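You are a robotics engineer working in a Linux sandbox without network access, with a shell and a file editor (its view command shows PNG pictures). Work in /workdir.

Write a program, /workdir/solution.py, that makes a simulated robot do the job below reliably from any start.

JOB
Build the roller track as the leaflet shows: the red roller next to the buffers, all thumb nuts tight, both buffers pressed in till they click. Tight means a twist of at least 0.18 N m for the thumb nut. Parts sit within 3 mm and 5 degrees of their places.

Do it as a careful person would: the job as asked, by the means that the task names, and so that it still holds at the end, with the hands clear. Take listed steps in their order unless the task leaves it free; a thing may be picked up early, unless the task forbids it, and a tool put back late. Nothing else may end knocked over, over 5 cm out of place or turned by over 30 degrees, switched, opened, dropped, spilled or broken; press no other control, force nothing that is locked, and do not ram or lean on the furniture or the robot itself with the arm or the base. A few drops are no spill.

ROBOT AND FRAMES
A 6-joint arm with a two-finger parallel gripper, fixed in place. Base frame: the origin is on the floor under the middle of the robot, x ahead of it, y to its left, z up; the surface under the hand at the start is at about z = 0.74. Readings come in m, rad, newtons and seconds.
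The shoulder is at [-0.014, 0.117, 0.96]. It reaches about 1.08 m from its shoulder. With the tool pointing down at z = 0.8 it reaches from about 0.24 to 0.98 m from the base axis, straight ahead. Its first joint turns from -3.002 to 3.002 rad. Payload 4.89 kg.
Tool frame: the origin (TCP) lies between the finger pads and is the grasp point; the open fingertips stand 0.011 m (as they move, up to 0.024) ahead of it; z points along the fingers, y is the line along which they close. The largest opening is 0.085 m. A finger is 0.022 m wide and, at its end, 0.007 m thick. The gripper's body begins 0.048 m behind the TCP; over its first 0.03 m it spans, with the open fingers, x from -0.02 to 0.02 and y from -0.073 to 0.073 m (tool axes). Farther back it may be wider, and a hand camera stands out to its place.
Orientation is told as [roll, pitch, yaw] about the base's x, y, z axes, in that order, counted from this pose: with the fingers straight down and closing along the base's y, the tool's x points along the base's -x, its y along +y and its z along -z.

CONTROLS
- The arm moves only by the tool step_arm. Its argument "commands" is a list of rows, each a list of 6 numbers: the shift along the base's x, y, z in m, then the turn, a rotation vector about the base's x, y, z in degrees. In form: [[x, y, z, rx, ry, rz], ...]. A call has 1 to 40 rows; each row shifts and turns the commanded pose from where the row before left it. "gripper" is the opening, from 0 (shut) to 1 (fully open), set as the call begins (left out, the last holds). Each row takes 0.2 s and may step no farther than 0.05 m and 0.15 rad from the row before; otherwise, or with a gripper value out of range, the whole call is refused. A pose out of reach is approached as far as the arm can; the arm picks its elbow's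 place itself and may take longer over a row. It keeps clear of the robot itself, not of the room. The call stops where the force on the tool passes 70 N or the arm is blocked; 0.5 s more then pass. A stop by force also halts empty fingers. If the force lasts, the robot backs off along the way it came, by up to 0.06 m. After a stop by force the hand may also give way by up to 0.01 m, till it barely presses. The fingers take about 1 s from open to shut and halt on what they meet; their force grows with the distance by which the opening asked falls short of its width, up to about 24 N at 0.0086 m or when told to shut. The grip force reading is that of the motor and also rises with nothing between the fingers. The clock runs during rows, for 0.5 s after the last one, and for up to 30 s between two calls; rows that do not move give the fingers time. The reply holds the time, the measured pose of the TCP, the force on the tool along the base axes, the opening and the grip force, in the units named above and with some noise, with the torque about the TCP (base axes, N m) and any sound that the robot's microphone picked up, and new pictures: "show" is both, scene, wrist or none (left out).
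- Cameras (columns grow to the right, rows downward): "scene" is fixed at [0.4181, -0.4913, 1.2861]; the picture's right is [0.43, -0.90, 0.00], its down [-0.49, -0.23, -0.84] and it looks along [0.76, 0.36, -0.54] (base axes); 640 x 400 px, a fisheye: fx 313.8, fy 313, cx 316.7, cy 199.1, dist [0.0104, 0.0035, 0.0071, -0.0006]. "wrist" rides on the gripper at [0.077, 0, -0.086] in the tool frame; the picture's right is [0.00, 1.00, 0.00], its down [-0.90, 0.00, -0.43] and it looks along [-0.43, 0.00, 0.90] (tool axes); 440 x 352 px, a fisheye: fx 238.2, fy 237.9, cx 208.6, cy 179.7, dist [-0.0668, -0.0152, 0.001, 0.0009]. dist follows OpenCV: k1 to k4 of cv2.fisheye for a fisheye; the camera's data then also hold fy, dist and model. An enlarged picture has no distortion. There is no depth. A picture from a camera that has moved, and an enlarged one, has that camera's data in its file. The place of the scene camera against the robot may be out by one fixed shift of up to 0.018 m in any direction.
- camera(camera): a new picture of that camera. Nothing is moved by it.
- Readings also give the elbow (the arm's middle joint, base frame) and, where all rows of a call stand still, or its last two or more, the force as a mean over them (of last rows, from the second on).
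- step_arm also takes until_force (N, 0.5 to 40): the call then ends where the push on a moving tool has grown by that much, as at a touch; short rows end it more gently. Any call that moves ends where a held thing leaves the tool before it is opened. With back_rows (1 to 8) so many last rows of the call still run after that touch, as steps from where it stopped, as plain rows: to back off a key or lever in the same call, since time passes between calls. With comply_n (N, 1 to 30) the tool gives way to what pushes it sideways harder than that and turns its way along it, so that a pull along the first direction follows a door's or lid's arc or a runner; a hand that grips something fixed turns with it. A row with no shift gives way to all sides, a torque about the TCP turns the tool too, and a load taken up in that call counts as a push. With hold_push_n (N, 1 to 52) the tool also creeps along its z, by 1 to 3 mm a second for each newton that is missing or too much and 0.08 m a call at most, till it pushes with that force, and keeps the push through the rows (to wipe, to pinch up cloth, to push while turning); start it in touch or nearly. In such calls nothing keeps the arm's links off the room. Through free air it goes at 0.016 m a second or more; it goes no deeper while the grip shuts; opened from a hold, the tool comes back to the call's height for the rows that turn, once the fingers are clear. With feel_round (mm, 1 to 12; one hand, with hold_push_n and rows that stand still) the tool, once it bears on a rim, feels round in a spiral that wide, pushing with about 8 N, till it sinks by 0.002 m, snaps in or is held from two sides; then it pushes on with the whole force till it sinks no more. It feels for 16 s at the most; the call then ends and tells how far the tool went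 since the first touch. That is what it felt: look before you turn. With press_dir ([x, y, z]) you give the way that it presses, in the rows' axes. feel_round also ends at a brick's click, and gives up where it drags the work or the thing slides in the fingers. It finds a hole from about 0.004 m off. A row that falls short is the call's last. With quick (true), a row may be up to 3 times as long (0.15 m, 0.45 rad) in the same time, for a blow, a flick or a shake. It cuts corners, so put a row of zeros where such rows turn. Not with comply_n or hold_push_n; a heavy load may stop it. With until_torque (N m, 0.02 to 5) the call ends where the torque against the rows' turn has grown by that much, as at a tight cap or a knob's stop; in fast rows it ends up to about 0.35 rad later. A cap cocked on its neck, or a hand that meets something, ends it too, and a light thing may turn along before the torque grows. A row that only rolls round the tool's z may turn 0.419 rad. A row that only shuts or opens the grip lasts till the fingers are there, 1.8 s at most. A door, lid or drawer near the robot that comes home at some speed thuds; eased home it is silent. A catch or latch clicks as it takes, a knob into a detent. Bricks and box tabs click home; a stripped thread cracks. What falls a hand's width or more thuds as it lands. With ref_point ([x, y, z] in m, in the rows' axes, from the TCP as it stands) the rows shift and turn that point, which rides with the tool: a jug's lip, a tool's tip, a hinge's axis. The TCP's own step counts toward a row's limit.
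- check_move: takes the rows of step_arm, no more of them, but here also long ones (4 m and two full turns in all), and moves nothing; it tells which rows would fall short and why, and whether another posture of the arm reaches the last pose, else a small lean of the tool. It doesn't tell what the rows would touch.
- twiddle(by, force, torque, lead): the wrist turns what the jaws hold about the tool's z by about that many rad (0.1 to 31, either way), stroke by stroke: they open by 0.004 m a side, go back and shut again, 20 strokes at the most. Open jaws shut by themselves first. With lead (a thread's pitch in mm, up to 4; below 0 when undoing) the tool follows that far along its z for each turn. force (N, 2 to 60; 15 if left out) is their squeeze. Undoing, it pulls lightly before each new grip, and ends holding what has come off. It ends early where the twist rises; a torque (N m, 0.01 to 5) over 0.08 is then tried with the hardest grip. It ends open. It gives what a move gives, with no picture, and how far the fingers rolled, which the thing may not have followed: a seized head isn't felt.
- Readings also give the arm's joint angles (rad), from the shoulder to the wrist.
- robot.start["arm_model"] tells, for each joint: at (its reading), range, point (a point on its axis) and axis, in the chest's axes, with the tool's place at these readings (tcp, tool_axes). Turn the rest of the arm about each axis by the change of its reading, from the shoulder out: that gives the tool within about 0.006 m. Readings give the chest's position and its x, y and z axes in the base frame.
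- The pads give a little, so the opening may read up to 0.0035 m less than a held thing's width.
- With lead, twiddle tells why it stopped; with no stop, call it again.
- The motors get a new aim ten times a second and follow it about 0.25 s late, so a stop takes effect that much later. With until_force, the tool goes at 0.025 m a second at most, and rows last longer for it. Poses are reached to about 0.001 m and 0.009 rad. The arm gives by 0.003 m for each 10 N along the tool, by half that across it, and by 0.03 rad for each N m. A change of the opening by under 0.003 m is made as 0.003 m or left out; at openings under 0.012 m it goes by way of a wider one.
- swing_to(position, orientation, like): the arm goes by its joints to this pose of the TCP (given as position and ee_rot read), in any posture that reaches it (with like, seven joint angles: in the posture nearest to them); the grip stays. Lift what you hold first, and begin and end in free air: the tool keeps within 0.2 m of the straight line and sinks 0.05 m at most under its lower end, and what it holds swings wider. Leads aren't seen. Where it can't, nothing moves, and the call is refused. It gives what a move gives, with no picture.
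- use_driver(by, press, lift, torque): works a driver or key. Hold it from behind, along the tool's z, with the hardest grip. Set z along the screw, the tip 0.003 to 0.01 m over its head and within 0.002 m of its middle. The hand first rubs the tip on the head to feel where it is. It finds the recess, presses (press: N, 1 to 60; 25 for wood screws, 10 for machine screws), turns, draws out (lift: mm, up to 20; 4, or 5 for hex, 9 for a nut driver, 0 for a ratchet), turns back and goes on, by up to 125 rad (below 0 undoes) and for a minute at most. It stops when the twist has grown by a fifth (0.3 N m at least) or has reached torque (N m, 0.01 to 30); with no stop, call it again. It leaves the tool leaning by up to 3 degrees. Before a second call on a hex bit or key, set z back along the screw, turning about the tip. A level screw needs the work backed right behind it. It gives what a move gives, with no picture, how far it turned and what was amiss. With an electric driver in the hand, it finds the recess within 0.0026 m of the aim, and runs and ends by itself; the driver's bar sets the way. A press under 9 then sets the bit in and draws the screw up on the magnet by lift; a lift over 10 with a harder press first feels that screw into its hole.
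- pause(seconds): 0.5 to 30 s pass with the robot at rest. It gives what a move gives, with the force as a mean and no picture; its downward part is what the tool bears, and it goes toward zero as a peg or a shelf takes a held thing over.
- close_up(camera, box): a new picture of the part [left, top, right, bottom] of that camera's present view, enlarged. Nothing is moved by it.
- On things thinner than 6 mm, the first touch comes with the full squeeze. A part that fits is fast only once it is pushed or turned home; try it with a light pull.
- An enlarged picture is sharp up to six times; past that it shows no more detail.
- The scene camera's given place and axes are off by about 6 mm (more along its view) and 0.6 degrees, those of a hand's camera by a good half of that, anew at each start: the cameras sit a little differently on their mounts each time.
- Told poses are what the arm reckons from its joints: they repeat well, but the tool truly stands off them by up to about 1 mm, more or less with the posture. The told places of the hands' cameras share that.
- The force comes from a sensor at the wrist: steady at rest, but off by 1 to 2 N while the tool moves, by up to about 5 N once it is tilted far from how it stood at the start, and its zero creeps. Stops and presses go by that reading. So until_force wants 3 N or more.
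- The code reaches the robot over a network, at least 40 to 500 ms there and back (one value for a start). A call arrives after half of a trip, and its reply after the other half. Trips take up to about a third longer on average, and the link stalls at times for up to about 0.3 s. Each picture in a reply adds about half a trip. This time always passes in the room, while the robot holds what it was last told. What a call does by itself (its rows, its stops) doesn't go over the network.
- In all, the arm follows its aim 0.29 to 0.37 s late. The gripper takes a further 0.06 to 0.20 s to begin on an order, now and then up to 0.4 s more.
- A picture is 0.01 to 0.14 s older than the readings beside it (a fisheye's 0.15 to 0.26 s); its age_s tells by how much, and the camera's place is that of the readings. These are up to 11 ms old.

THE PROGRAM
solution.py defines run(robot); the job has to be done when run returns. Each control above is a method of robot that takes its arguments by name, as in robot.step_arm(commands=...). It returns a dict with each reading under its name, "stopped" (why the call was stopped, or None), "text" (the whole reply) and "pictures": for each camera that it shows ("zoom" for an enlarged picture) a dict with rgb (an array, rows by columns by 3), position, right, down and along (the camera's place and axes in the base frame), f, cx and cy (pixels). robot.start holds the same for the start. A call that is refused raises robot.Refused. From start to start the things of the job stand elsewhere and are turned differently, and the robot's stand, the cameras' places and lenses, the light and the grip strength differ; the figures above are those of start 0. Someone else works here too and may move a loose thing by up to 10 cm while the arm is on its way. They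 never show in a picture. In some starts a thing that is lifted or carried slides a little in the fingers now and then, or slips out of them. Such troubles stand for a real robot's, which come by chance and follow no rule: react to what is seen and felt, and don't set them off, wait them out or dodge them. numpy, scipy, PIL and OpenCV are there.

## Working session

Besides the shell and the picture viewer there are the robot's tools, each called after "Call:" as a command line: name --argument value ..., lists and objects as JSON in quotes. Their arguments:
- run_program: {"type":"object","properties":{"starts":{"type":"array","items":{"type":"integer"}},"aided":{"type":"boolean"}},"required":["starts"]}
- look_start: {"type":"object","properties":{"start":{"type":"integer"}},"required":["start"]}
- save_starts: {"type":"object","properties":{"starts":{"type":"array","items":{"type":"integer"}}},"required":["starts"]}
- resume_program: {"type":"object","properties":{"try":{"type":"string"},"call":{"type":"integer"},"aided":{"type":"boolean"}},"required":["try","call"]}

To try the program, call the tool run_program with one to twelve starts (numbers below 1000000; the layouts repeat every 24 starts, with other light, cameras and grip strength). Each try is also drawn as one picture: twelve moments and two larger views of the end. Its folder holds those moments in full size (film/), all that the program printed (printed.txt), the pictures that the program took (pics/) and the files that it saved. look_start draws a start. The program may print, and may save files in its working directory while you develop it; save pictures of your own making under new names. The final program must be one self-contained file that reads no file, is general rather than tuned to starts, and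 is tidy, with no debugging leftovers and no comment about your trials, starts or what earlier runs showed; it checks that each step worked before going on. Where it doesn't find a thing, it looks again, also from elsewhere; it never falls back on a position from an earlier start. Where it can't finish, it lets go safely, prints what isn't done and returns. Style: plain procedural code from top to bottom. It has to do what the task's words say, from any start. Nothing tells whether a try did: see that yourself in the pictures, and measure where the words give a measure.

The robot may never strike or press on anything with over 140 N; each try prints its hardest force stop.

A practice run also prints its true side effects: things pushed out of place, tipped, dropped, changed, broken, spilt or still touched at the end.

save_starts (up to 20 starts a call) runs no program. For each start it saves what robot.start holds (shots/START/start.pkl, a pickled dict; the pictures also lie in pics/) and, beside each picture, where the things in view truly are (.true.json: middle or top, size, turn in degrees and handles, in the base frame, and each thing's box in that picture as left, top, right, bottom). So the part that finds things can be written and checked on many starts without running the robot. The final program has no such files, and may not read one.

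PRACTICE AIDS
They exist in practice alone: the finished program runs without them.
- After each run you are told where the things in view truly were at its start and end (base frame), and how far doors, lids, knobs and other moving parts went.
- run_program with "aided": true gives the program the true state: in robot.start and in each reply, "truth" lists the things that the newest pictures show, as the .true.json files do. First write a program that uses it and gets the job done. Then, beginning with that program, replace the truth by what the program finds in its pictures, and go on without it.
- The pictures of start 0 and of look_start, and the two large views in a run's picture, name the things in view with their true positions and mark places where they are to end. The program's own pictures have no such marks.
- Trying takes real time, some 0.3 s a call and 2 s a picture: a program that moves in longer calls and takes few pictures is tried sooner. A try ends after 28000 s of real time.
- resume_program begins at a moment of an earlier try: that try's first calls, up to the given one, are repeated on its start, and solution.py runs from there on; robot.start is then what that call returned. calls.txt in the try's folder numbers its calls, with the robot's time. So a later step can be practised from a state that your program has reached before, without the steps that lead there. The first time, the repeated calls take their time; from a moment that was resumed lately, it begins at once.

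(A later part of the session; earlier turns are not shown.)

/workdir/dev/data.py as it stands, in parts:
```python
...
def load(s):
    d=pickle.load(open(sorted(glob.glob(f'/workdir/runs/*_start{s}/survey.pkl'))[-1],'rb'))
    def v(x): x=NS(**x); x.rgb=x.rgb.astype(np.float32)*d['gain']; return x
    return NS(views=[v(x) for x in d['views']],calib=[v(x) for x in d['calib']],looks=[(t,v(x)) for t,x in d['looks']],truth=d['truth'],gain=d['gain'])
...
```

Call:
run_program --starts '[84,85,86,87,88,89,90,91,92,93,94,95]'

```text
start 84: the program ran to its end; ended at 1791 s after 584 calls; force stops 0; side effects: none; picture: runs/039_start84/film.png
truly, at the start (base frame, m): track frame middle [0.577, -0.154, 0.775], turned 46.0 degrees; steel roller middle [0.581, 0.294, 0.766], turned -118.0 degrees; steel roller middle [0.524, 0.188, 0.766], turned -118.0 degrees; steel roller middle [0.609, -0.461, 0.766], turned -112.0 degrees; steel roller middle [0.586, -0.516, 0.766], turned -112.0 degrees; steel roller middle [0.564, -0.572, 0.766], turned -112.0 degrees; red roller middle [0.552, 0.241, 0.766], turned -118.0 degrees; guide rail middle [0.791, -0.186, 0.748], turned -89.0 degrees; guide rail middle [0.848, -0.253, 0.748], turned -89.0 degrees; thumb nut middle [0.819, 0.031, 0.748], turned -74.0 degrees; thumb nut middle [0.772, 0.273, 0.748], turned 161.0 degrees; thumb nut middle [0.756, 0.149, 0.748], turned 21.0 degrees; thumb nut middle [0.753, 0.345, 0.748], turned 167.0 degrees; rubber buffer middle [0.784, -0.399, 0.75], turned 178.0 degrees; rubber buffer middle [0.991, -0.512, 0.75], turned 107.0 degrees; roller cradle middle [0.552, 0.241, 0.755], turned -118.0 degrees
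truly, at the end (base frame, m): track frame middle [0.577, -0.154, 0.775], turned 46.0 degrees; steel roller middle [0.525, -0.209, 0.776], turned -134.0 degrees; steel roller middle [0.49, -0.245, 0.776], turned -134.0 degrees; steel roller middle [0.559, -0.172, 0.776], turned 46.0 degrees; steel roller middle [0.595, -0.138, 0.776], turned 46.0 degrees; steel roller middle [0.629, -0.101, 0.776], turned -134.0 degrees; red roller middle [0.664, -0.065, 0.776], turned -134.0 degrees; guide rail middle [0.634, -0.211, 0.792], turned -134.0 degrees; guide rail middle [0.518, -0.098, 0.792], turned -134.0 degrees; thumb nut middle [0.705, -0.139, 0.808], turned -116.0 degrees; thumb nut middle [0.449, -0.17, 0.808], turned 83.0 degrees; thumb nut middle [0.565, -0.282, 0.808], turned -51.0 degrees; thumb nut middle [0.588, -0.026, 0.808], turned 110.0 degrees; rubber buffer middle [0.716, -0.063, 0.782], turned 121.0 degrees; rubber buffer middle [0.664, -0.013, 0.782], turned 67.0 degrees; roller cradle middle [0.552, 0.241, 0.755], turned -118.0 degrees
The roller track is built.

start 85: the program ran to its end; ended at 1929 s after 682 calls; force stops 0; side effects: none; picture: runs/039_start85/film.png
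truly, at the start (base frame, m): track frame middle [0.675, -0.125, 0.775], turned 126.0 degrees; steel roller middle [0.695, 0.277, 0.766], turned -119.0 degrees; steel roller middle [0.637, 0.172, 0.766], turned -119.0 degrees; steel roller middle [0.581, -0.422, 0.759], turned -96.0 degrees; steel roller middle [0.696, -0.477, 0.766], turned -59.0 degrees; steel roller middle [0.727, -0.528, 0.766], turned -59.0 degrees; red roller middle [0.666, 0.224, 0.766], turned -119.0 degrees; guide rail middle [0.901, -0.213, 0.748], turned -92.0 degrees; guide rail middle [0.948, -0.205, 0.748], turned -89.0 degrees; thumb nut middle [0.897, 0.171, 0.748], turned 108.0 degrees; thumb nut middle [0.972, 0.183, 0.748], turned -125.0 degrees; thumb nut middle [0.935, 0.242, 0.748], turned -36.0 degrees; thumb nut middle [0.988, 0.3, 0.748], turned -161.0 degrees; rubber buffer middle [0.851, -0.411, 0.75], turned 99.0 degrees; rubber buffer middle [0.955, -0.529, 0.772], turned 13.0 degrees; roller cradle middle [0.666, 0.224, 0.755], turned -119.0 degrees
truly, at the end (base frame, m): track frame middle [0.674, -0.125, 0.775], turned 126.0 degrees; steel roller middle [0.689, -0.146, 0.776], turned 126.0 degrees; steel roller middle [0.747, -0.227, 0.776], turned -54.0 degrees; steel roller middle [0.719, -0.186, 0.776], turned -54.0 degrees; steel roller middle [0.631, -0.064, 0.776], turned -54.0 degrees; steel roller middle [0.661, -0.104, 0.776], turned -54.0 degrees; red roller middle [0.601, -0.024, 0.776], turned 126.0 degrees; guide rail middle [0.74, -0.079, 0.792], turned -54.0 degrees; guide rail middle [0.608, -0.173, 0.792], turned -54.0 degrees; thumb nut middle [0.799, -0.159, 0.808], turned 60.0 degrees; thumb nut middle [0.667, -0.254, 0.808], turned -149.0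 degrees; thumb nut middle [0.682, 0.003, 0.808], turned -94.0 degrees; thumb nut middle [0.55, -0.091, 0.808], turned 147.0 degrees; rubber buffer middle [0.609, 0.028, 0.782], turned 51.0 degrees; rubber buffer middle [0.55, -0.014, 0.782], turned 19.0 degrees; roller cradle middle [0.666, 0.224, 0.755], turned -119.0 degrees
truly, parts that move: paper lid turns from 0 (shut) to 100 (open) degrees: -0 at the start, -0 to -0 on the way, -0 at the end
The roller track is built.

start 86: the program ran to its end; ended at 1804 s after 557 calls; force stops 0; side effects: none; picture: runs/039_start86/film.png
truly, at the start (base frame, m): track frame middle [0.612, -0.205, 0.775], turned -67.0 degrees; steel roller middle [0.61, 0.286, 0.766], turned -92.0 degrees; steel roller middle [0.634, 0.102, 0.758], turned 12.0 degrees; steel roller middle [0.61, -0.484, 0.766], turned -93.0 degrees; steel roller middle [0.607, -0.544, 0.766], turned -93.0 degrees; steel roller middle [0.604, -0.604, 0.766], turned -93.0 degrees; red roller middle [0.608, 0.226, 0.766], turned -92.0 degrees; guide rail middle [0.803, -0.214, 0.748], turned -92.0 degrees; guide rail middle [0.854, -0.23, 0.748], turned -90.0 degrees; thumb nut middle [0.841, 0.147, 0.748], turned 75.0 degrees; thumb nut middle [0.765, 0.244, 0.748], turned -71.0 degrees; thumb nut middle [0.641, 0.363, 0.748], turned 94.0 degrees; rubber buffer middle [0.924, -0.411, 0.75], turned -122.0 degrees; rubber buffer middle [0.764, -0.531, 0.772], turned 21.0 degrees; roller cradle middle [0.608, 0.226, 0.755], turned -92.0 degrees
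truly, at the end (base frame, m): track frame middle [0.611, -0.205, 0.775], turned -67.0 degrees; steel roller middle [0.581, -0.136, 0.776], turned 113.0 degrees; steel roller middle [0.563, -0.09, 0.776], turned -67.0 degrees; steel roller middle [0.601, -0.182, 0.776], turned -67.0 degrees; steel roller middle [0.621, -0.228, 0.776], turned 113.0 degrees; steel roller middle [0.64, -0.274, 0.776], turned -67.0 degrees; red roller middle [0.66, -0.32, 0.776], turned -67.0 degrees; guide rail middle [0.537, -0.237, 0.792], turned 113.0 degrees; guide rail middle [0.685, -0.173, 0.792], turned -67.0 degrees; thumb nut middle [0.647, -0.081, 0.808], turned 26.0 degrees; thumb nut middle [0.576, -0.329, 0.808], turned -150.0 degrees; thumb nut middle [0.725, -0.265, 0.808], turned -97.0 degrees; thumb nut middle [0.498, -0.145, 0.808], turned 16.0 degrees; rubber buffer middle [0.708, -0.341, 0.782], turned -73.0 degrees; rubber buffer middle [0.642, -0.369, 0.782], turned 160.0 degrees; buffer block middle [0.753, -0.503, 0.747], turned -69.0 degrees
truly, parts that move: paper lid turns from 0 (shut) to 100 (open) degrees: -0 at the start, -0 to -0 on the way, -0 at the end
The roller track is built.

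start 87: the program ran to its end; ended at 1874 s after 599 calls; force stops 0; side effects: none; picture: runs/039_start87/film.png
truly, at the start (base frame, m): track frame middle [0.529, -0.276, 0.775], turned 33.0 degrees; steel roller middle [0.513, 0.203, 0.766], turned -70.0 degrees; steel roller middle [0.578, 0.044, 0.759], turned 177.0 degrees; steel roller middle [0.616, -0.509, 0.766], turned -102.0 degrees; steel roller middle [0.604, -0.567, 0.766], turned -102.0 degrees; steel roller middle [0.591, -0.626, 0.766], turned -102.0 degrees; red roller middle [0.533, 0.147, 0.766], turned -70.0 degrees; guide rail middle [0.762, -0.301, 0.748], turned -91.0 degrees; guide rail middle [0.8, -0.339, 0.748], turned -90.0 degrees; thumb nut middle [0.792, -0.043, 0.748], turned -174.0 degrees; thumb nut middle [0.866, 0.03, 0.748], turned 139.0 degrees; thumb nut middle [0.794, 0.14, 0.748], turned -1.0 degrees; thumb nut middle [0.89, 0.251, 0.748], turned -144.0 degrees; rubber buffer middle [0.876, -0.489, 0.75], turned -66.0 degrees; rubber buffer middle [0.811, -0.694, 0.75], turned 31.0 degrees; roller cradle middle [0.604, -0.567, 0.755], turned -102.0 degrees
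truly, at the end (base frame, m): track frame middle [0.528, -0.276, 0.775], turned 33.0 degrees; steel roller middle [0.424, -0.345, 0.776], turned -147.0 degrees; steel roller middle [0.466, -0.318, 0.776], turned -147.0 degrees; steel roller middle [0.508, -0.29, 0.776], turned -147.0 degrees; steel roller middle [0.55, -0.262, 0.776], turned 33.0 degrees; steel roller middle [0.591, -0.235, 0.776], turned -147.0 degrees; red roller middle [0.633, -0.208, 0.776], turned -147.0 degrees; guide rail middle [0.572, -0.344, 0.792], turned 33.0 degrees; guide rail middle [0.484, -0.209, 0.792], turned -147.0 degrees; thumb nut middle [0.489, -0.398, 0.808], turned 117.0 degrees; thumb nut middle [0.4, -0.263, 0.808], turned 115.0 degrees; thumb nut middle [0.657, -0.289, 0.808], turned -70.0 degrees; thumb nut middle [0.568, -0.153, 0.808], turned 145.0 degrees; rubber buffer middle [0.684, -0.217, 0.782], turned 37.0 degrees; rubber buffer middle [0.645, -0.157, 0.782], turned 89.0 degrees; leaflet middle [0.938, -0.226, 0.873], turned -87.0 degrees
truly, parts that move: paper lid turns from 0 (shut) to 100 (open) degrees: -0 at the start, -0 to -0 on the way, -0 at the end
The roller track is built.

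start 88: the program ran to its end; ended at 1991 s after 633 calls; force stops 0; side effects: none; picture: runs/039_start88/film.png
truly, at the start (base frame, m): track frame middle [0.558, -0.089, 0.775], turned 131.0 degrees; steel roller middle [0.559, 0.295, 0.766], turned -101.0 degrees; steel roller middle [0.537, 0.177, 0.766], turned -101.0 degrees; steel roller middle [0.668, -0.425, 0.758], turned 176.0 degrees; steel roller middle [0.64, -0.555, 0.766], turned -83.0 degrees; steel roller middle [0.638, -0.64, 0.761], turned 128.0 degrees; red roller middle [0.548, 0.236, 0.766], turned -101.0 degrees; guide rail middle [0.775, -0.144, 0.748], turned -87.0 degrees; guide rail middle [0.849, -0.253, 0.748], turned -88.0 degrees; thumb nut middle [0.792, 0.17, 0.748], turned -40.0 degrees; thumb nut middle [0.734, 0.274, 0.748], turned -160.0 degrees; thumb nut middle [0.72, 0.155, 0.748], turned -166.0 degrees; thumb nut middle [0.681, 0.326, 0.748], turned -178.0 degrees; rubber buffer middle [0.97, -0.407, 0.75], turned -53.0 degrees; rubber buffer middle [0.948, -0.537, 0.75], turned 143.0 degrees; roller cradle middle [0.548, 0.236, 0.755], turned -101.0 degrees
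truly, at the end (base frame, m): track frame middle [0.558, -0.089, 0.775], turned 131.0 degrees; steel roller middle [0.608, -0.146, 0.776], turned 131.0 degrees; steel roller middle [0.641, -0.183, 0.776], turned -49.0 degrees; steel roller middle [0.575, -0.108, 0.776], turned 131.0 degrees; steel roller middle [0.542, -0.071, 0.776], turned -49.0 degrees; steel roller middle [0.509, -0.034, 0.776], turned 131.0 degrees; red roller middle [0.475, 0.004, 0.776], turned -49.0 degrees; guide rail middle [0.62, -0.036, 0.792], turned -49.0 degrees; guide rail middle [0.498, -0.142, 0.792], turned -49.0 degrees; thumb nut middle [0.431, -0.068, 0.808], turned -102.0 degrees; thumb nut middle [0.564, -0.218, 0.808], turned 126.0 degrees; thumb nut middle [0.685, -0.111, 0.808], turned 150.0 degrees; thumb nut middle [0.553, 0.039, 0.808], turned 122.0 degrees; rubber buffer middle [0.478, 0.056, 0.782], turned -165.0 degrees; rubber buffer middle [0.424, 0.009, 0.782], turned 56.0 degrees; roller cradle middle [0.548, 0.236, 0.755], turned -101.0 degrees
truly, parts that move: label remover bottle trigger turns from 0 (shut) to 20 (open) degrees: -0 at the start, -0 to -0 on the way, -0 at the end; paper lid turns from 0 (shut) to 100 (open) degrees: -0 at the start, -0 to -0 on the way, -0 at the end; barcode scanner trigger turns from 0 (shut) to 12 (open) degrees: -0 at the start, -0 to -0 on the way, -0 at the end; station power switch turns from -14 (shut) to 14 (open) degrees: 14 at the start, 14 to 14 on the way, 14 at the end; print key slides from 0 (shut) to 3 (open) mm: -0 at the start, -0 to -0 on the way, -0 at the end; mode switch turns from -14 (shut) to 14 (open) degrees: -14 at the start, -14 to -14 on the way, -14 at the end
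The roller track is built.

start 89: the program ran to its end; ended at 1813 s after 571 calls; force stops 0; side effects: none; picture: runs/039_start89/film.png
truly, at the start (base frame, m): track frame middle [0.545, -0.12, 0.775], turned 54.0 degrees; steel roller middle [0.662, 0.26, 0.766], turned -95.0 degrees; steel roller middle [0.652, 0.14, 0.766], turned -95.0 degrees; steel roller middle [0.59, -0.54, 0.766], turned -97.0 degrees; steel roller middle [0.583, -0.599, 0.766], turned -97.0 degrees; steel roller middle [0.575, -0.659, 0.766], turned -97.0 degrees; red roller middle [0.657, 0.2, 0.766], turned -95.0 degrees; guide rail middle [0.585, -0.374, 0.748], turned 179.0 degrees; guide rail middle [0.831, -0.246, 0.748], turned -93.0 degrees; rubber buffer middle [0.807, -0.442, 0.75], turned 84.0 degrees; rubber buffer middle [0.745, -0.619, 0.772], turned -27.0 degrees
truly, at the end (base frame, m): track frame middle [0.544, -0.12, 0.775], turned 54.0 degrees; steel roller middle [0.501, -0.182, 0.776], turned -126.0 degrees; steel roller middle [0.472, -0.222, 0.776], turned -126.0 degrees; steel roller middle [0.53, -0.141, 0.776], turned -125.0 degrees; steel roller middle [0.56, -0.101, 0.776], turned -126.0 degrees; steel roller middle [0.588, -0.06, 0.776], turned -126.0 degrees; red roller middle [0.617, -0.019, 0.776], turned -126.0 degrees; guide rail middle [0.61, -0.167, 0.792], turned -126.0 degrees; guide rail middle [0.478, -0.073, 0.792], turned -126.0 degrees; thumb nut middle [0.552, -0.249, 0.808], turned -174.0 degrees; thumb nut middle [0.42, -0.154, 0.808], turned 172.0 degrees; thumb nut middle [0.537, 0.008, 0.808], turned -132.0 degrees; thumb nut middle [0.668, -0.086, 0.808], turned 27.0 degrees; rubber buffer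 middle [0.668, -0.009, 0.782], turned 38.0 degrees; rubber buffer middle [0.61, 0.033, 0.782], turned -128.0 degrees; roller cradle middle [0.657, 0.2, 0.755], turned -95.0 degrees
truly, parts that move: label remover bottle trigger turns from 0 (shut) to 20 (open) degrees: -0 at the start, -0 to -0 on the way, -0 at the end; barcode scanner trigger turns from 0 (shut) to 12 (open) degrees: -0 at the start, -0 to -0 on the way, -0 at the end; paper lid turns from 0 (shut) to 100 (open) degrees: -0 at the start, -0 to -0 on the way, -0 at the end; mode switch turns from -14 (shut) to 14 (open) degrees: -14 at the start, -14 to -14 on the way, -14 at the end
The roller track is built.

start 90: the program ran to its end; ended at 1820 s after 555 calls; force stops 0; side effects: none; picture: runs/039_start90/film.png
truly, at the start (base frame, m): track frame middle [0.499, -0.229, 0.775], turned 29.0 degrees; steel roller middle [0.554, 0.162, 0.766], turned -105.0 degrees; steel roller middle [0.523, 0.046, 0.766], turned -105.0 degrees; steel roller middle [0.628, -0.373, 0.755], turned 100.0 degrees; steel roller middle [0.517, -0.628, 0.766], turned -90.0 degrees; steel roller middle [0.517, -0.688, 0.766], turned -90.0 degrees; red roller middle [0.538, 0.104, 0.766], turned -105.0 degrees; guide rail middle [0.748, -0.237, 0.748], turned -86.0 degrees; guide rail middle [0.804, -0.324, 0.748], turned -91.0 degrees; thumb nut middle [0.755, -0.04, 0.748], turned 75.0 degrees; thumb nut middle [0.734, 0.056, 0.748], turned 126.0 degrees; thumb nut middle [0.785, 0.188, 0.748], turned 140.0 degrees; thumb nut middle [0.876, 0.209, 0.748], turned -43.0 degrees; rubber buffer middle [0.832, -0.539, 0.75], turned 53.0 degrees; rubber buffer middle [0.736, -0.715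, 0.75], turned 173.0 degrees; roller cradle middle [0.538, 0.104, 0.755], turned -105.0 degrees
truly, at the end (base frame, m): track frame middle [0.499, -0.229, 0.775], turned 29.0 degrees; steel roller middle [0.434, -0.266, 0.776], turned -151.0 degrees; steel roller middle [0.39, -0.289, 0.776], turned -151.0 degrees; steel roller middle [0.478, -0.242, 0.776], turned 29.0 degrees; steel roller middle [0.521, -0.217, 0.776], turned 29.0 degrees; steel roller middle [0.564, -0.192, 0.776], turned -151.0 degrees; red roller middle [0.608, -0.167, 0.776], turned -151.0 degrees; guide rail middle [0.539, -0.299, 0.792], turned -151.0 degrees; guide rail middle [0.459, -0.158, 0.792], turned -151.0 degrees; thumb nut middle [0.626, -0.251, 0.808], turned 31.0 degrees; thumb nut middle [0.451, -0.349, 0.808], turned 55.0 degrees; thumb nut middle [0.372, -0.207, 0.808], turned 52.0 degrees; thumb nut middle [0.546, -0.109, 0.808], turned -102.0 degrees; rubber buffer middle [0.658, -0.181, 0.782], turned -57.0 degrees; rubber buffer middle [0.623, -0.118, 0.782], turned 103.0 degrees; roller cradle middle [0.538, 0.104, 0.755], turned -105.0 degrees
truly, parts that move: paper lid turns from 0 (shut) to 100 (open) degrees: -0 at the start, -0 to -0 on the way, -0 at the end; label remover bottle trigger turns from 0 (shut) to 20 (open) degrees: -0 at the start, -0 to -0 on the way, -0 at the end; barcode scanner trigger turns from 0 (shut) to 12 (open) degrees: -0 at the start, -0 to -0 on the way, -0 at the end
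The roller track is built.

start 91: the program ran to its end; ended at 2009 s after 578 calls; force stops 0; side effects: none; picture: runs/039_start91/film.png
truly, at the start (base frame, m): track frame middle [0.566, -0.268, 0.775], turned -96.0 degrees; steel roller middle [0.584, 0.255, 0.766], turned -73.0 degrees; steel roller middle [0.607, 0.037, 0.755], turned 16.0 degrees; steel roller middle [0.563, -0.537, 0.766], turned -97.0 degrees; steel roller middle [0.555, -0.597, 0.766], turned -97.0 degrees; steel roller middle [0.547, -0.656, 0.766], turned -97.0 degrees; red roller middle [0.602, 0.198, 0.766], turned -73.0 degrees; guide rail middle [0.726, -0.319, 0.748], turned 98.0 degrees; guide rail middle [0.789, -0.281, 0.748], turned -89.0 degrees; thumb nut middle [0.782, -0.037, 0.748], turned -174.0 degrees; thumb nut middle [0.76, 0.17, 0.748], turned 32.0 degrees; thumb nut middle [0.835, 0.204, 0.748], turned -16.0 degrees; thumb nut middle [0.706, 0.336, 0.748], turned -13.0 degrees; rubber buffer middle [0.86, -0.379, 0.75], turned -70.0 degrees; rubber buffer middle [0.892, -0.487, 0.75], turned 172.0 degrees; roller cradle middle [0.555, -0.597, 0.755], turned -97.0 degrees
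truly, at the end (base frame, m): track frame middle [0.565, -0.268, 0.775], turned -96.0 degrees; steel roller middle [0.574, -0.194, 0.776], turned -96.0 degrees; steel roller middle [0.58, -0.144, 0.776], turned -96.0 degrees; steel roller middle [0.568, -0.243, 0.776], turned -96.0 degrees; steel roller middle [0.561, -0.293, 0.776], turned -96.0 degrees; steel roller middle [0.557, -0.342, 0.776], turned -96.0 degrees; red roller middle [0.55, -0.392, 0.776], turned -96.0 degrees; guide rail middle [0.484, -0.259, 0.792], turned -96.0 degrees; guide rail middle [0.646, -0.278, 0.792], turned -97.0 degrees; thumb nut middle [0.474, -0.358, 0.808], turned 120.0 degrees; thumb nut middle [0.496, -0.159, 0.808], turned -35.0 degrees; thumb nut middle [0.635, -0.376, 0.808], turned -98.0 degrees; thumb nut middle [0.657, -0.177, 0.808], turned -76.0 degrees; rubber buffer middle [0.512, -0.425, 0.782], turned -81.0 degrees; rubber buffer middle [0.583, -0.433, 0.782], turned -67.0 degrees; roller cradle middle [0.555, -0.597, 0.755], turned -97.0 degrees
truly, parts that move: paper lid turns from 0 (shut) to 100 (open) degrees: -0 at the start, -0 to -0 on the way, -0 at the end
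The roller track is built.

start 92: the program ran to its end; ended at 2085 s after 587 calls; force stops 0; side effects: none; picture: runs/039_start92/film.png
truly, at the start (base frame, m): track frame middle [0.596, -0.188, 0.775], turned -21.0 degrees; steel roller middle [0.572, 0.249, 0.766], turned -59.0 degrees; steel roller middle [0.672, 0.091, 0.755], turned 92.0 degrees; steel roller middle [0.681, -0.415, 0.766], turned -79.0 degrees; steel roller middle [0.692, -0.474, 0.766], turned -79.0 degrees; steel roller middle [0.704, -0.533, 0.766], turned -79.0 degrees; red roller middle [0.603, 0.198, 0.766], turned -59.0 degrees; guide rail middle [0.855, -0.257, 0.748], turned -90.0 degrees; guide rail middle [0.9, -0.289, 0.748], turned -90.0 degrees; thumb nut middle [0.806, 0.017, 0.748], turned -160.0 degrees; thumb nut middle [0.769, 0.11, 0.748], turned 100.0 degrees; thumb nut middle [0.927, 0.224, 0.748], turned -83.0 degrees; thumb nut middle [0.846, 0.171, 0.748], turned -32.0 degrees; rubber buffer middle [0.953, -0.453, 0.75], turned 68.0 degrees; rubber buffer middle [0.943, -0.599, 0.75], turned -124.0 degrees; roller cradle middle [0.692, -0.474, 0.755], turned -79.0 degrees
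truly, at the end (base frame, m): track frame middle [0.595, -0.188, 0.775], turned -21.0 degrees; steel roller middle [0.479, -0.143, 0.776], turned -21.0 degrees; steel roller middle [0.526, -0.161, 0.776], turned -21.0 degrees; steel roller middle [0.572, -0.178, 0.776], turned -21.0 degrees; steel roller middle [0.619, -0.197, 0.776], turned -21.0 degrees; steel roller middle [0.666, -0.214, 0.776], turned -21.0 degrees; red roller middle [0.712, -0.232, 0.776], turned -21.0 degrees; guide rail middle [0.625, -0.113, 0.792], turned -21.0 degrees; guide rail middle [0.565, -0.264, 0.792], turned -21.0 degrees; thumb nut middle [0.66, -0.299, 0.808], turned 134.0 degrees; thumb nut middle [0.473, -0.228, 0.808], turned 38.0 degrees; thumb nut middle [0.718, -0.148, 0.808], turned -150.0 degrees; thumb nut middle [0.531, -0.076, 0.808], turned -75.0 degrees; rubber buffer middle [0.734, -0.279, 0.782], turned 35.0 degrees; rubber buffer middle [0.76, -0.212, 0.782], turned 146.0 degrees; leaflet middle [1.034, -0.1, 0.873], turned -91.0 degrees
truly, parts that move: paper lid turns from 0 (shut) to 100 (open) degrees: -0 at the start, -0 to -0 on the way, -0 at the end
The roller track is built.

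start 93: the program ran to its end; ended at 1920 s after 554 calls; force stops 0; side effects: none; picture: runs/039_start93/film.png
truly, at the start (base frame, m): track frame middle [0.552, -0.234, 0.775], turned -116.0 degrees; steel roller middle [0.647, 0.273, 0.766], turned -87.0 degrees; steel roller middle [0.654, 0.154, 0.766], turned -87.0 degrees; steel roller middle [0.641, -0.524, 0.766], turned -96.0 degrees; steel roller middle [0.635, -0.584, 0.766], turned -96.0 degrees; steel roller middle [0.629, -0.643, 0.766], turned -96.0 degrees; red roller middle [0.651, 0.214, 0.766], turned -87.0 degrees; guide rail middle [0.792, -0.294, 0.748], turned -96.0 degrees; guide rail middle [0.848, -0.274, 0.748], turned -91.0 degrees; thumb nut middle [0.691, 0.063, 0.748], turned 41.0 degrees; thumb nut middle [0.825, 0.11, 0.748], turned -91.0 degrees; thumb nut middle [0.861, 0.25, 0.748], turned -105.0 degrees; thumb nut middle [0.797, 0.247, 0.748], turned -91.0 degrees; rubber buffer middle [0.868, -0.61, 0.75], turned -19.0 degrees; rubber buffer middle [0.799, -0.594, 0.772], turned -2.0 degrees; roller cradle middle [0.651, 0.214, 0.755], turned -87.0 degrees
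truly, at the end (base frame, m): track frame middle [0.551, -0.234, 0.775], turned -116.0 degrees; steel roller middle [0.585, -0.167, 0.776], turned -117.0 degrees; steel roller middle [0.608, -0.122, 0.776], turned -116.0 degrees; steel roller middle [0.563, -0.211, 0.776], turned -116.0 degrees; steel roller middle [0.54, -0.256, 0.776], turned 64.0 degrees; steel roller middle [0.519, -0.302, 0.776], turned -116.0 degrees; red roller middle [0.496, -0.346, 0.776], turned -116.0 degrees; guide rail middle [0.479, -0.198, 0.792], turned 64.0 degrees; guide rail middle [0.625, -0.269, 0.792], turned -116.0 degrees; thumb nut middle [0.523, -0.108, 0.808], turned -11.0 degrees; thumb nut middle [0.434, -0.288, 0.808], turned -167.0 degrees; thumb nut middle [0.58, -0.359, 0.808], turned 177.0 degrees; thumb nut middle [0.668, -0.18, 0.808], turned -162.0 degrees; rubber buffer middle [0.511, -0.396, 0.782], turned -86.0 degrees; rubber buffer middle [0.447, -0.364, 0.782], turned -6.0 degrees; roller cradle middle [0.635, -0.584, 0.755], turned -96.0 degrees
truly, parts that move: label remover bottle trigger turns from 0 (shut) to 20 (open) degrees: -0 at the start, -0 to -0 on the way, -0 at the end; paper lid turns from 0 (shut) to 100 (open) degrees: -0 at the start, -0 to -0 on the way, -0 at the end
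The roller track is built.

start 94: the program ran to its end; ended at 2162 s after 613 calls; force stops 0; side effects: none; picture: runs/039_start94/film.png
truly, at the start (base frame, m): track frame middle [0.584, -0.239, 0.775], turned 76.0 degrees; steel roller middle [0.503, 0.192, 0.766], turned -63.0 degrees; steel roller middle [0.558, 0.086, 0.766], turned -63.0 degrees; steel roller middle [0.639, -0.508, 0.766], turned -74.0 degrees; steel roller middle [0.656, -0.565, 0.766], turned -74.0 degrees; steel roller middle [0.672, -0.623, 0.766], turned -74.0 degrees; red roller middle [0.53, 0.139, 0.766], turned -63.0 degrees; guide rail middle [0.775, -0.211, 0.748], turned 79.0 degrees; guide rail middle [0.847, -0.172, 0.748], turned -92.0 degrees; thumb nut middle [0.767, -0.013, 0.748], turned -161.0 degrees; thumb nut middle [0.833, 0.119, 0.748], turned 80.0 degrees; thumb nut middle [0.878, 0.248, 0.748], turned -145.0 degrees; rubber buffer middle [0.879, -0.44, 0.75], turned -115.0 degrees; rubber buffer middle [0.94, -0.549, 0.75], turned -115.0 degrees
truly, at the end (base frame, m): track frame middle [0.583, -0.239, 0.775], turned 76.0 degrees; steel roller middle [0.552, -0.36, 0.776], turned -104.0 degrees; steel roller middle [0.565, -0.311, 0.776], turned 76.0 degrees; steel roller middle [0.578, -0.264, 0.776], turned -104.0 degrees; steel roller middle [0.59, -0.214, 0.776], turned -104.0 degrees; steel roller middle [0.602, -0.166, 0.776], turned 76.0 degrees; red roller middle [0.613, -0.118, 0.776], turned -104.0 degrees; guide rail middle [0.661, -0.259, 0.792], turned 76.0 degrees; guide rail middle [0.504, -0.219, 0.792], turned -104.0 degrees; thumb nut middle [0.637, -0.356, 0.808], turned 144.0 degrees; thumb nut middle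 [0.529, -0.122, 0.808], turned 95.0 degrees; thumb nut middle [0.686, -0.162, 0.808], turned 21.0 degrees; thumb nut middle [0.48, -0.316, 0.808], turned 129.0 degrees; rubber buffer middle [0.658, -0.09, 0.782], turned 114.0 degrees; rubber buffer middle [0.588, -0.073, 0.782], turned 79.0 degrees; roller cradle middle [0.53, 0.139, 0.755], turned -63.0 degrees
truly, parts that move: paper lid turns from 0 (shut) to 100 (open) degrees: -0 at the start, -0 to -0 on the way, -0 at the end
The roller track is built.

start 95: the program ran to its end; ended at 2006 s after 652 calls; force stops 0; side effects: none; picture: runs/039_start95/film.png
truly, at the start (base frame, m): track frame middle [0.593, -0.289, 0.775], turned -95.0 degrees; steel roller middle [0.64, 0.243, 0.766], turned -80.0 degrees; steel roller middle [0.681, 0.06, 0.758], turned 168.0 degrees; steel roller middle [0.621, -0.517, 0.766], turned -92.0 degrees; steel roller middle [0.619, -0.577, 0.766], turned -92.0 degrees; steel roller middle [0.626, -0.711, 0.755], turned -112.0 degrees; red roller middle [0.65, 0.183, 0.766], turned -80.0 degrees; guide rail middle [0.749, -0.232, 0.748], turned -99.0 degrees; guide rail middle [0.833, -0.258, 0.748], turned -93.0 degrees; thumb nut middle [0.818, 0.054, 0.748], turned -39.0 degrees; thumb nut middle [0.813, 0.194, 0.748], turned -58.0 degrees; thumb nut middle [0.907, 0.249, 0.748], turned 87.0 degrees; thumb nut middle [0.787, 0.246, 0.748], turned -162.0 degrees; rubber buffer middle [0.858, -0.505, 0.75], turned -26.0 degrees; rubber buffer middle [0.878, -0.623, 0.75], turned 117.0 degrees; roller cradle middle [0.65, 0.183, 0.755], turned -80.0 degrees
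truly, at the end (base frame, m): track frame middle [0.592, -0.289, 0.775], turned -95.0 degrees; steel roller middle [0.598, -0.215, 0.776], turned -95.0 degrees; steel roller middle [0.603, -0.165, 0.776], turned 85.0 degrees; steel roller middle [0.594, -0.265, 0.776], turned -95.0 degrees; steel roller middle [0.59, -0.314, 0.776], turned -95.0 degrees; steel roller middle [0.586, -0.365, 0.776], turned -95.0 degrees; red roller middle [0.581, -0.414, 0.776], turned -95.0 degrees; guide rail middle [0.511, -0.283, 0.792], turned -95.0 degrees; guide rail middle [0.672, -0.297, 0.792], turned -95.0 degrees; thumb nut middle [0.52, -0.183, 0.808], turned -101.0 degrees; thumb nut middle [0.681, -0.196, 0.808], turned -118.0 degrees; thumb nut middle [0.665, -0.396, 0.808], turned 11.0 degrees; thumb nut middle [0.503, -0.382, 0.808], turned 121.0 degrees; rubber buffer middle [0.615, -0.454, 0.782], turned -10.0 degrees; rubber buffer middle [0.543, -0.448, 0.782], turned 41.0 degrees; roller cradle middle [0.619, -0.577, 0.755], turned -92.0 degrees
truly, parts that move: paper lid turns from 0 (shut) to 100 (open) degrees: -0 at the start, -0 to -0 on the way, -0 at the end
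The roller track is built.
```

```bash
cd /workdir && cat runs/039_start84/printed.txt | head -5; cat > /tmp/chk.py <<'EOF'
import numpy as np
D={
84:((.577,-.154,46),[(.525,-.209),(.49,-.245),(.559,-.172),(.595,-.138),(.629,-.101)],(.664,-.065),[(.634,-.211),(.518,-.098)],[(.705,-.139),(.449,-.17),(.565,-.282),(.588,-.026)],[(.716,-.063),(.664,-.013)]),
85:((.674,-.125,126),[(.689,-.146),(.747,-.227),(.719,-.186),(.631,-.064),(.661,-.104)],(.601,-.024),[(.74,-.079),(.608,-.173)],[(.799,-.159),(.667,-.254),(.682,.003),(.55,-.091)],[(.609,.028),(.55,-.014)]),
86:((.611,-.205,-67),[(.581,-.136),(.563,-.09),(.601,-.182),(.621,-.228),(.64,-.274)],(.66,-.32),[(.537,-.237),(.685,-.173)],[(.647,-.081),(.576,-.329),(.725,-.265),(.498,-.145)],[(.708,-.341),(.642,-.369)]),
87:((.528,-.276,33),[(.424,-.345),(.466,-.318),(.508,-.29),(.55,-.262),(.591,-.235)],(.633,-.208),[(.572,-.344),(.484,-.209)],[(.489,-.398),(.4,-.263),(.657,-.289),(.568,-.153)],[(.684,-.217),(.645,-.157)]),
88:((.558,-.089,131),[(.608,-.146),(.641,-.183),(.575,-.108),(.542,-.071),(.509,-.034)],(.475,.004),[(.62,-.036),(.498,-.142)],[(.431,-.068),(.564,-.218),(.685,-.111),(.553,.039)],[(.478,.056),(.424,.009)]),
89:((.544,-.12,54),[(.501,-.182),(.472,-.222),(.53,-.141),(.56,-.101),(.588,-.06)],(.617,-.019),[(.61,-.167),(.478,-.073)],[(.552,-.249),(.42,-.154),(.537,.008),(.668,-.086)],[(.668,-.009),(.61,.033)]),
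90:((.499,-.229,29),[(.434,-.266),(.39,-.289),(.478,-.242),(.521,-.217),(.564,-.192)],(.608,-.167),[(.539,-.299),(.459,-.158)],[(.626,-.251),(.451,-.349),(.372,-.207),(.546,-.109)],[(.658,-.181),(.623,-.118)]),
91:((.565,-.268,-96),[(.574,-.194),(.58,-.144),(.568,-.243),(.561,-.293),(.557,-.342)],(.55,-.392),[(.484,-.259),(.646,-.278)],[(.474,-.358),(.496,-.159),(.635,-.376),(.657,-.177)],[(.512,-.425),(.583,-.433)]),
92:((.595,-.188,-21),[(.479,-.143),(.526,-.161),(.572,-.178),(.619,-.197),(.666,-.214)],(.712,-.232),[(.625,-.113),(.565,-.264)],[(.66,-.299),(.473,-.228),(.718,-.148),(.531,-.076)],[(.734,-.279),(.76,-.212)]),
93:((.551,-.234,-116),[(.585,-.167),(.608,-.122),(.563,-.211),(.54,-.256),(.519,-.302)],(.496,-.346),[(.479,-.198),(.625,-.269)],[(.523,-.108),(.434,-.288),(.58,-.359),(.668,-.18)],[(.511,-.396),(.447,-.364)]),
94:((.583,-.239,76),[(.552,-.36),(.565,-.311),(.578,-.264),(.59,-.214),(.602,-.166)],(.613,-.118),[(.661,-.259),(.504,-.219)],[(.637,-.356),(.529,-.122),(.686,-.162),(.48,-.316)],[(.658,-.09),(.588,-.073)]),
95:((.592,-.289,-95),[(.598,-.215),(.603,-.165),(.594,-.265),(.59,-.314),(.586,-.365)],(.581,-.414),[(.511,-.283),(.672,-.297)],[(.52,-.183),(.681,-.196),(.665,-.396),(.503,-.382)],[(.615,-.454),(.543,-.448)])}
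S=[[(x,0) for x in(-.125,-.075,-.025,.025,.075)],[(.125,0)],[(0,.081),(0,-.081)],[(x,y) for x in(-.1,.1) for y in(-.081,.081)],[(.1625,.036),(.1625,-.036)]]
for s,(f,st,red,ra,nu,bu) in D.items():
    a=np.radians(f[2]); R=np.array([[np.cos(a),-np.sin(a)],[np.sin(a),np.cos(a)]])
    print(s,[round(1e3*float(np.linalg.norm(((np.array(p)-f[:2])@R)[None]-np.array(q)[:,None],axis=-1).min(1).max()),1) for p,q in zip((st,[red],ra,nu,bu),S)])
EOF
python /tmp/chk.py; md5sum solution.py runs/039_start84/solution.py
```

```text
The roller track is built.
84 [2.1, 0.9, 1.5, 0.8, 0.9]
85 [1.9, 0.5, 1.7, 1.3, 1.4]
86 [0.8, 0.2, 0.7, 0.8, 0.7]
87 [1.5, 0.2, 0.9, 1.1, 0.7]
88 [1.6, 1.7, 1.1, 1.6, 1.4]
89 [1.8, 0.5, 0.8, 1.3, 0.9]
90 [1.2, 1.4, 1.1, 1.4, 1.0]
91 [2.0, 2.0, 1.6, 1.5, 0.9]
92 [1.3, 0.9, 1.2, 0.8, 0.9]
93 [2.2, 0.4, 1.3, 1.1, 1.1]
94 [1.3, 0.4, 0.7, 0.5, 0.8]
95 [1.4, 0.5, 1.2, 1.1, 1.3]
176648117a73c0e3338cfcefb6c67fac  solution.py
176648117a73c0e3338cfcefb6c67fac  runs/039_start84/solution.py
```

View /workdir/runs/039_start95/film.png

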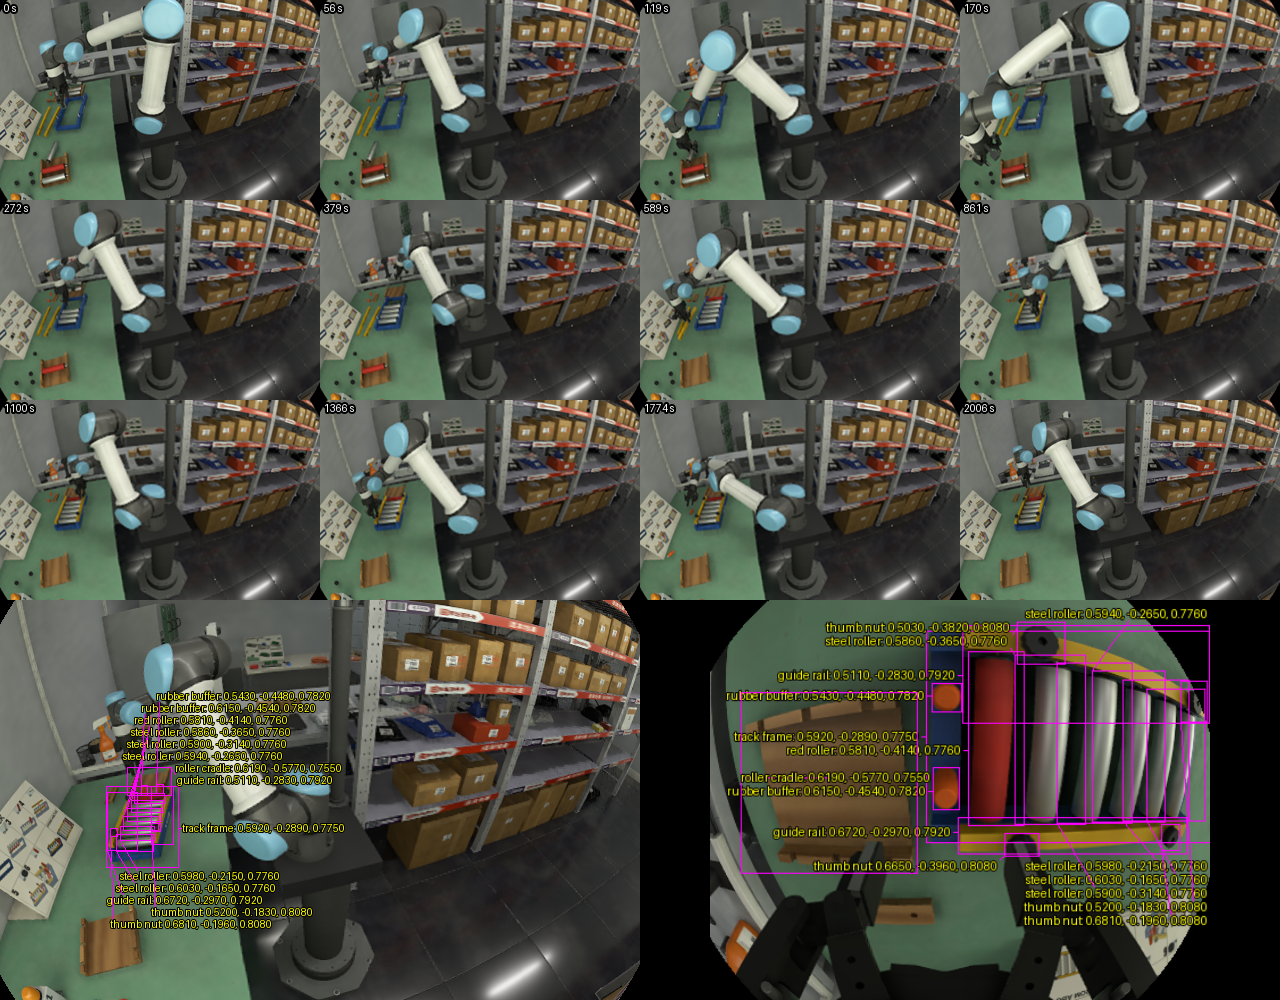

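```bash
cd /workdir && cat > /tmp/seq.py <<'EOF'
import sys,glob,re,os
for d in sorted(glob.glob('/workdir/runs/%s_start*'%sys.argv[1])):
    L=[l.split() for l in open(d+'/calls.txt')]
    s=''.join({'step_arm':'s','camera':'C','close_up':'Z','twiddle':'T'}.get(l[3],'?') for l in L)
    insp=[m.span() for m in re.finditer('CZs{1,2}CZ(?=s{2,3}Z)',s)]
    out=[]
    for (a,b),nxt in zip(insp,insp[1:]+[(len(s),0)]):
        out.append(re.sub('s+',lambda m:str(len(m.group())),s[b:nxt[0]]))
    odd=[(L[insp[i][1]][1],o) for i,o in enumerate(out) if not re.fullmatch(r'\dZ\d+CZ\d+(T\d)*T?\d*C\d+C?\d*',o) or int(re.findall(r'\d+',o)[2])<3]
    lg=open(d+'/log.txt').read() if os.path.exists(d+'/log.txt') else None
    print(os.path.basename(d),'picks',len(insp),'' if lg is None else 'LOG left=%d slid=%d putdown=%d'%(lg.count('left the tool'),lg.count('SLID'),lg.count('put_down')),odd)
EOF
python /tmp/seq.py 036; echo; python /tmp/seq.py 039; grep -n "left the tool" runs/036_start*/log.txt | cut -c1-70
```

```text
036_start72 picks 17 LOG left=0 slid=0 putdown=3 [('246.6', '2Z13'), ('1643.9', '2Z12'), ('1768.8', '2Z12')]
036_start73 picks 20 LOG left=0 slid=0 putdown=6 [('167.8', '2Z12'), ('384.2', '3Z12'), ('1397.6', '2Z12'), ('1668.3', '2Z12'), ('1705.9', '2Z12'), ('1814.6', '2Z12')]
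036_start74 picks 20 LOG left=1 slid=0 putdown=4 [('253.3', '2Z7C1'), ('285.0', '2Z12'), ('752.9', '2Z1C1'), ('1471.6', '2Z12'), ('1746.8', '2Z12'), ('1869.4', '2Z12')]
036_start75 picks 20 LOG left=1 slid=0 putdown=5 [('106.4', '2Z11'), ('543.4', '2Z12'), ('656.3', '2Z12'), ('698.2', '2Z7C2C2Z6C9'), ('1756.2', '2Z12'), ('1799.7', '2Z11'), ('1836.1', '2Z6')]
036_start76 picks 22 LOG left=0 slid=0 putdown=7 [('102.4', '2Z1C1'), ('118.9', '2Z12'), ('286.4', '2Z12'), ('327.4', '2Z12'), ('440.0', '2Z12'), ('1530.5', '2Z12'), ('1813.1', '2Z11'), ('1933.9', '2Z12')]
036_start77 picks 18 LOG left=0 slid=0 putdown=4 [('104.7', '2Z12'), ('590.0', '2Z13'), ('1638.2', '2Z13'), ('1763.6', '2Z12')]
036_start78 picks 18 LOG left=0 slid=0 putdown=3 [('1197.5', '2Z7CZ3T1T1T3C9CZ1CZ1'), ('1461.5', '2Z12'), ('1758.9', '2Z1C1'), ('1778.6', '2Z12'), ('1903.9', '2Z12')]
036_start79 picks 18 LOG left=0 slid=0 putdown=3 [('377.0', '2Z12'), ('562.2', '2Z5C1'), ('1682.8', '2Z12'), ('1811.2', '2Z11')]
036_start80 picks 18 LOG left=0 slid=0 putdown=4 [('624.7', '2Z12'), ('1246.5', '2Z7CZ3T1T1T3C9CZ1CZ1'), ('1504.8', '2Z12'), ('1792.7', '2Z13'), ('1925.5', '2Z12')]
036_start81 picks 22 LOG left=0 slid=1 putdown=7 [('104.3', '2Z12'), ('283.0', '2Z12'), ('393.4', '2Z12'), ('439.1', '2Z1C1'), ('520.4', '2Z13'), ('1550.0', '2Z12'), ('1823.4', '2Z12'), ('1932.5', '2Z12')]
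036_start82 picks 21 LOG left=0 slid=2 putdown=6 [('585.7', '2Z12'), ('703.4', '2Z7CZ7'), ('1444.0', '2Z12'), ('1483.1', '2Z7C1'), ('1512.5', '2Z7CZ7'), ('1805.5', '2Z12'), ('1925.1', '2Z12')]
036_start83 picks 19 LOG left=3 slid=0 putdown=2 [('110.3', '2Z6'), ('500.8', '2Z7C1'), ('1575.2', '2Z12'), ('1686.8', '3Z6'), ('1721.5', '2Z13')]

039_start84 picks 18  [('477.1', '2Z1C1'), ('1542.9', '2Z12'), ('1649.5', '2Z13'), ('1696.8', '2Z12')]
039_start85 picks 21  [('145.4', '2Z12'), ('303.1', '2Z7C1'), ('330.8', '2Z7CZ5C9C1CZ1CZ1CZ1CZC1C1C1C1C1C1C1C1C1'), ('574.5', '2Z13'), ('1198.3', '2Z12'), ('1232.5', '2Z7CZ7'), ('1501.4', '2Z12'), ('1765.4', '2Z12')]
039_start86 picks 16  [('1644.4', '2Z13'), ('1698.6', '2Z12')]
039_start87 picks 18  [('477.5', '2Z12'), ('1114.2', '2Z12'), ('1626.8', '2Z13'), ('1749.4', '2Z12')]
039_start88 picks 20  [('290.6', '2Z12'), ('393.1', '2Z13'), ('643.2', '2Z7C2C2Z6C9'), ('1666.8', '2Z12'), ('1712.9', '2Z7C1'), ('1750.2', '2Z12'), ('1863.5', '2Z12')]
039_start89 picks 17  [('485.1', '2Z12'), ('1366.9', '2Z12'), ('1639.3', '2Z12')]
039_start90 picks 16  [('1587.8', '2Z12'), ('1705.1', '2Z12')]
039_start91 picks 17  [('1198.6', '2Z12'), ('1741.8', '2Z13'), ('1889.0', '2Z12')]
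039_start92 picks 17  [('566.7', '2Z1C1'), ('585.9', '2Z7CZ5C8C1C1C1C1C1C1C1C1C1C2C1'), ('1815.2', '2Z11'), ('1943.2', '2Z13')]
039_start93 picks 16  [('618.5', '2Z12C1'), ('1812.4', '2Z12')]
039_start94 picks 19  [('597.0', '2Z12'), ('1811.8', '2Z13'), ('1868.0', '2Z7C1'), ('1902.8', '2Z12'), ('2037.8', '2Z11')]
039_start95 picks 20  [('359.2', '2Z12'), ('547.0', '2Z6C1'), ('1634.2', '2Z12'), ('1674.3', '2Z7C1'), ('1714.8', '2Z13'), ('1766.8', '2Z7CZ5C8C1C1C1C1C1C1C1C1C1C1C1'), ('1885.3', '2Z12')]
runs/036_start74/log.txt:55: 271.2 c120    reply stopped in row 5: the
runs/036_start75/log.txt:344:1851.7 c596    reply stopped in row 7: th
runs/036_start83/log.txt:16: 123.5 c54    reply stopped in row 8: the 
runs/036_start83/log.txt:141: 517.7 c262    reply stopped in row 4: th
runs/036_start83/log.txt:317:1708.0 c549    reply stopped in row 8: th
```

```bash
cd /workdir && cat > /tmp/ev.py <<'EOF'
import glob,os,json,cv2,numpy as np
rows=[]
for st,t in ((85,303.1),(88,1712.9),(94,1868.0),(95,547.0),(95,1674.3)):
    d='/workdir/runs/039_start%d'%st
    L=[l.split() for l in open(d+'/calls.txt')]
    files=sorted([f for f in glob.glob(d+'/pics/*.png') if not os.path.basename(f).startswith('000')],key=lambda f:int(os.path.basename(f).split('_')[0]))
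    pics=[l for l in L if l[3] in('camera','close_up')]
    files=files[-len(pics):]
    k=next(i for i,l in enumerate(pics) if float(l[1])>t)
    i0=next(i for i,l in enumerate(L) if float(l[1])>=t)
    print(st,len(files),len(pics),' '.join(l[1]+l[3][0:2] for l in L[i0:i0+16]))
    ims=[]
    for j in (k-2,k,k+1,k+2,k+3):
        im=cv2.resize(cv2.imread(files[j]),(275,220)); cv2.putText(im,'%d %s'%(st,pics[j][1]),(3,14),0,.5,(255,255,255),1); ims.append(im)
        print('    ',pics[j][1],np.round(json.load(open(files[j][:-4]+'.json'))['position'],3))
    rows.append(np.hstack(ims))
cv2.imwrite('/tmp/o.png',np.vstack(rows))
EOF
python /tmp/ev.py
```

```text
85 186 186 303.1st 307.1st 307.2cl 310.1st 312.0st 314.1st 315.4st 317.7st 319.6st 321.2st 321.3ca 323.7st 323.8ca 324.1cl 328.6st 328.6ca
     300.7 [ 0.548 -0.367  1.026]
     307.2 [ 0.629 -0.517  0.914]
     321.3 [ 0.596 -0.408  1.078]
     323.8 [ 0.672 -0.554  1.078]
     324.1 [ 0.672 -0.554  1.078]
88 162 162 1712.9st 1718.4st 1718.5cl 1721.7st 1723.7st 1726.0st 1727.6st 1730.0st 1736.7st 1739.7st 1739.8ca 1742.0st 1742.1ca 1742.4cl 1747.1st 1747.2ca
     1710.0 [ 0.444 -0.357  1.044]
     1718.5 [ 0.628 -0.37   0.924]
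     1739.8 [ 0.78  -0.05   1.064]
     1742.1 [ 0.845 -0.08   1.064]
     1742.4 [ 0.845 -0.08   1.064]
94 159 159 1868.0st 1871.1st 1871.7cl 1875.3st 1877.7st 1880.2st 1882.2st 1884.2st 1886.8st 1889.4st 1889.9ca 1892.4st 1892.9ca 1893.7cl 1898.9st 1899.4ca
     1864.3 [ 0.445 -0.464  1.064]
     1871.7 [ 0.45  -0.452  0.902]
     1889.9 [ 0.445 -0.464  1.063]
     1892.9 [ 0.42  -0.534  1.064]
     1893.7 [ 0.42  -0.534  1.064]
95 176 176 547.0st 550.4st 550.6cl 553.6st 555.6st 557.1st 558.7st 560.3st 562.6st 562.8ca 565.4st 565.7ca 566.7cl 570.3st 570.5ca 570.9cl
     544.0 [ 0.665 -0.138  1.041]
     550.6 [ 0.753 -0.167  0.906]
     562.8 [ 0.738 -0.172  1.062]
     565.7 [ 0.729 -0.118  1.062]
     566.7 [ 0.729 -0.118  1.062]
95 176 176 1674.3st 1680.3st 1680.6cl 1683.8st 1685.8st 1688.0st 1689.6st 1692.0st 1698.0st 1701.3st 1701.5ca 1706.2st 1706.5ca 1706.9cl 1711.3st 1711.6ca
     1671.8 [0.667 0.009 1.064]
     1680.6 [ 0.739 -0.01   0.924]
     1701.5 [ 0.714 -0.111  1.064]
     1706.5 [ 0.692 -0.597  1.011]
     1706.9 [ 0.692 -0.597  1.011]
```

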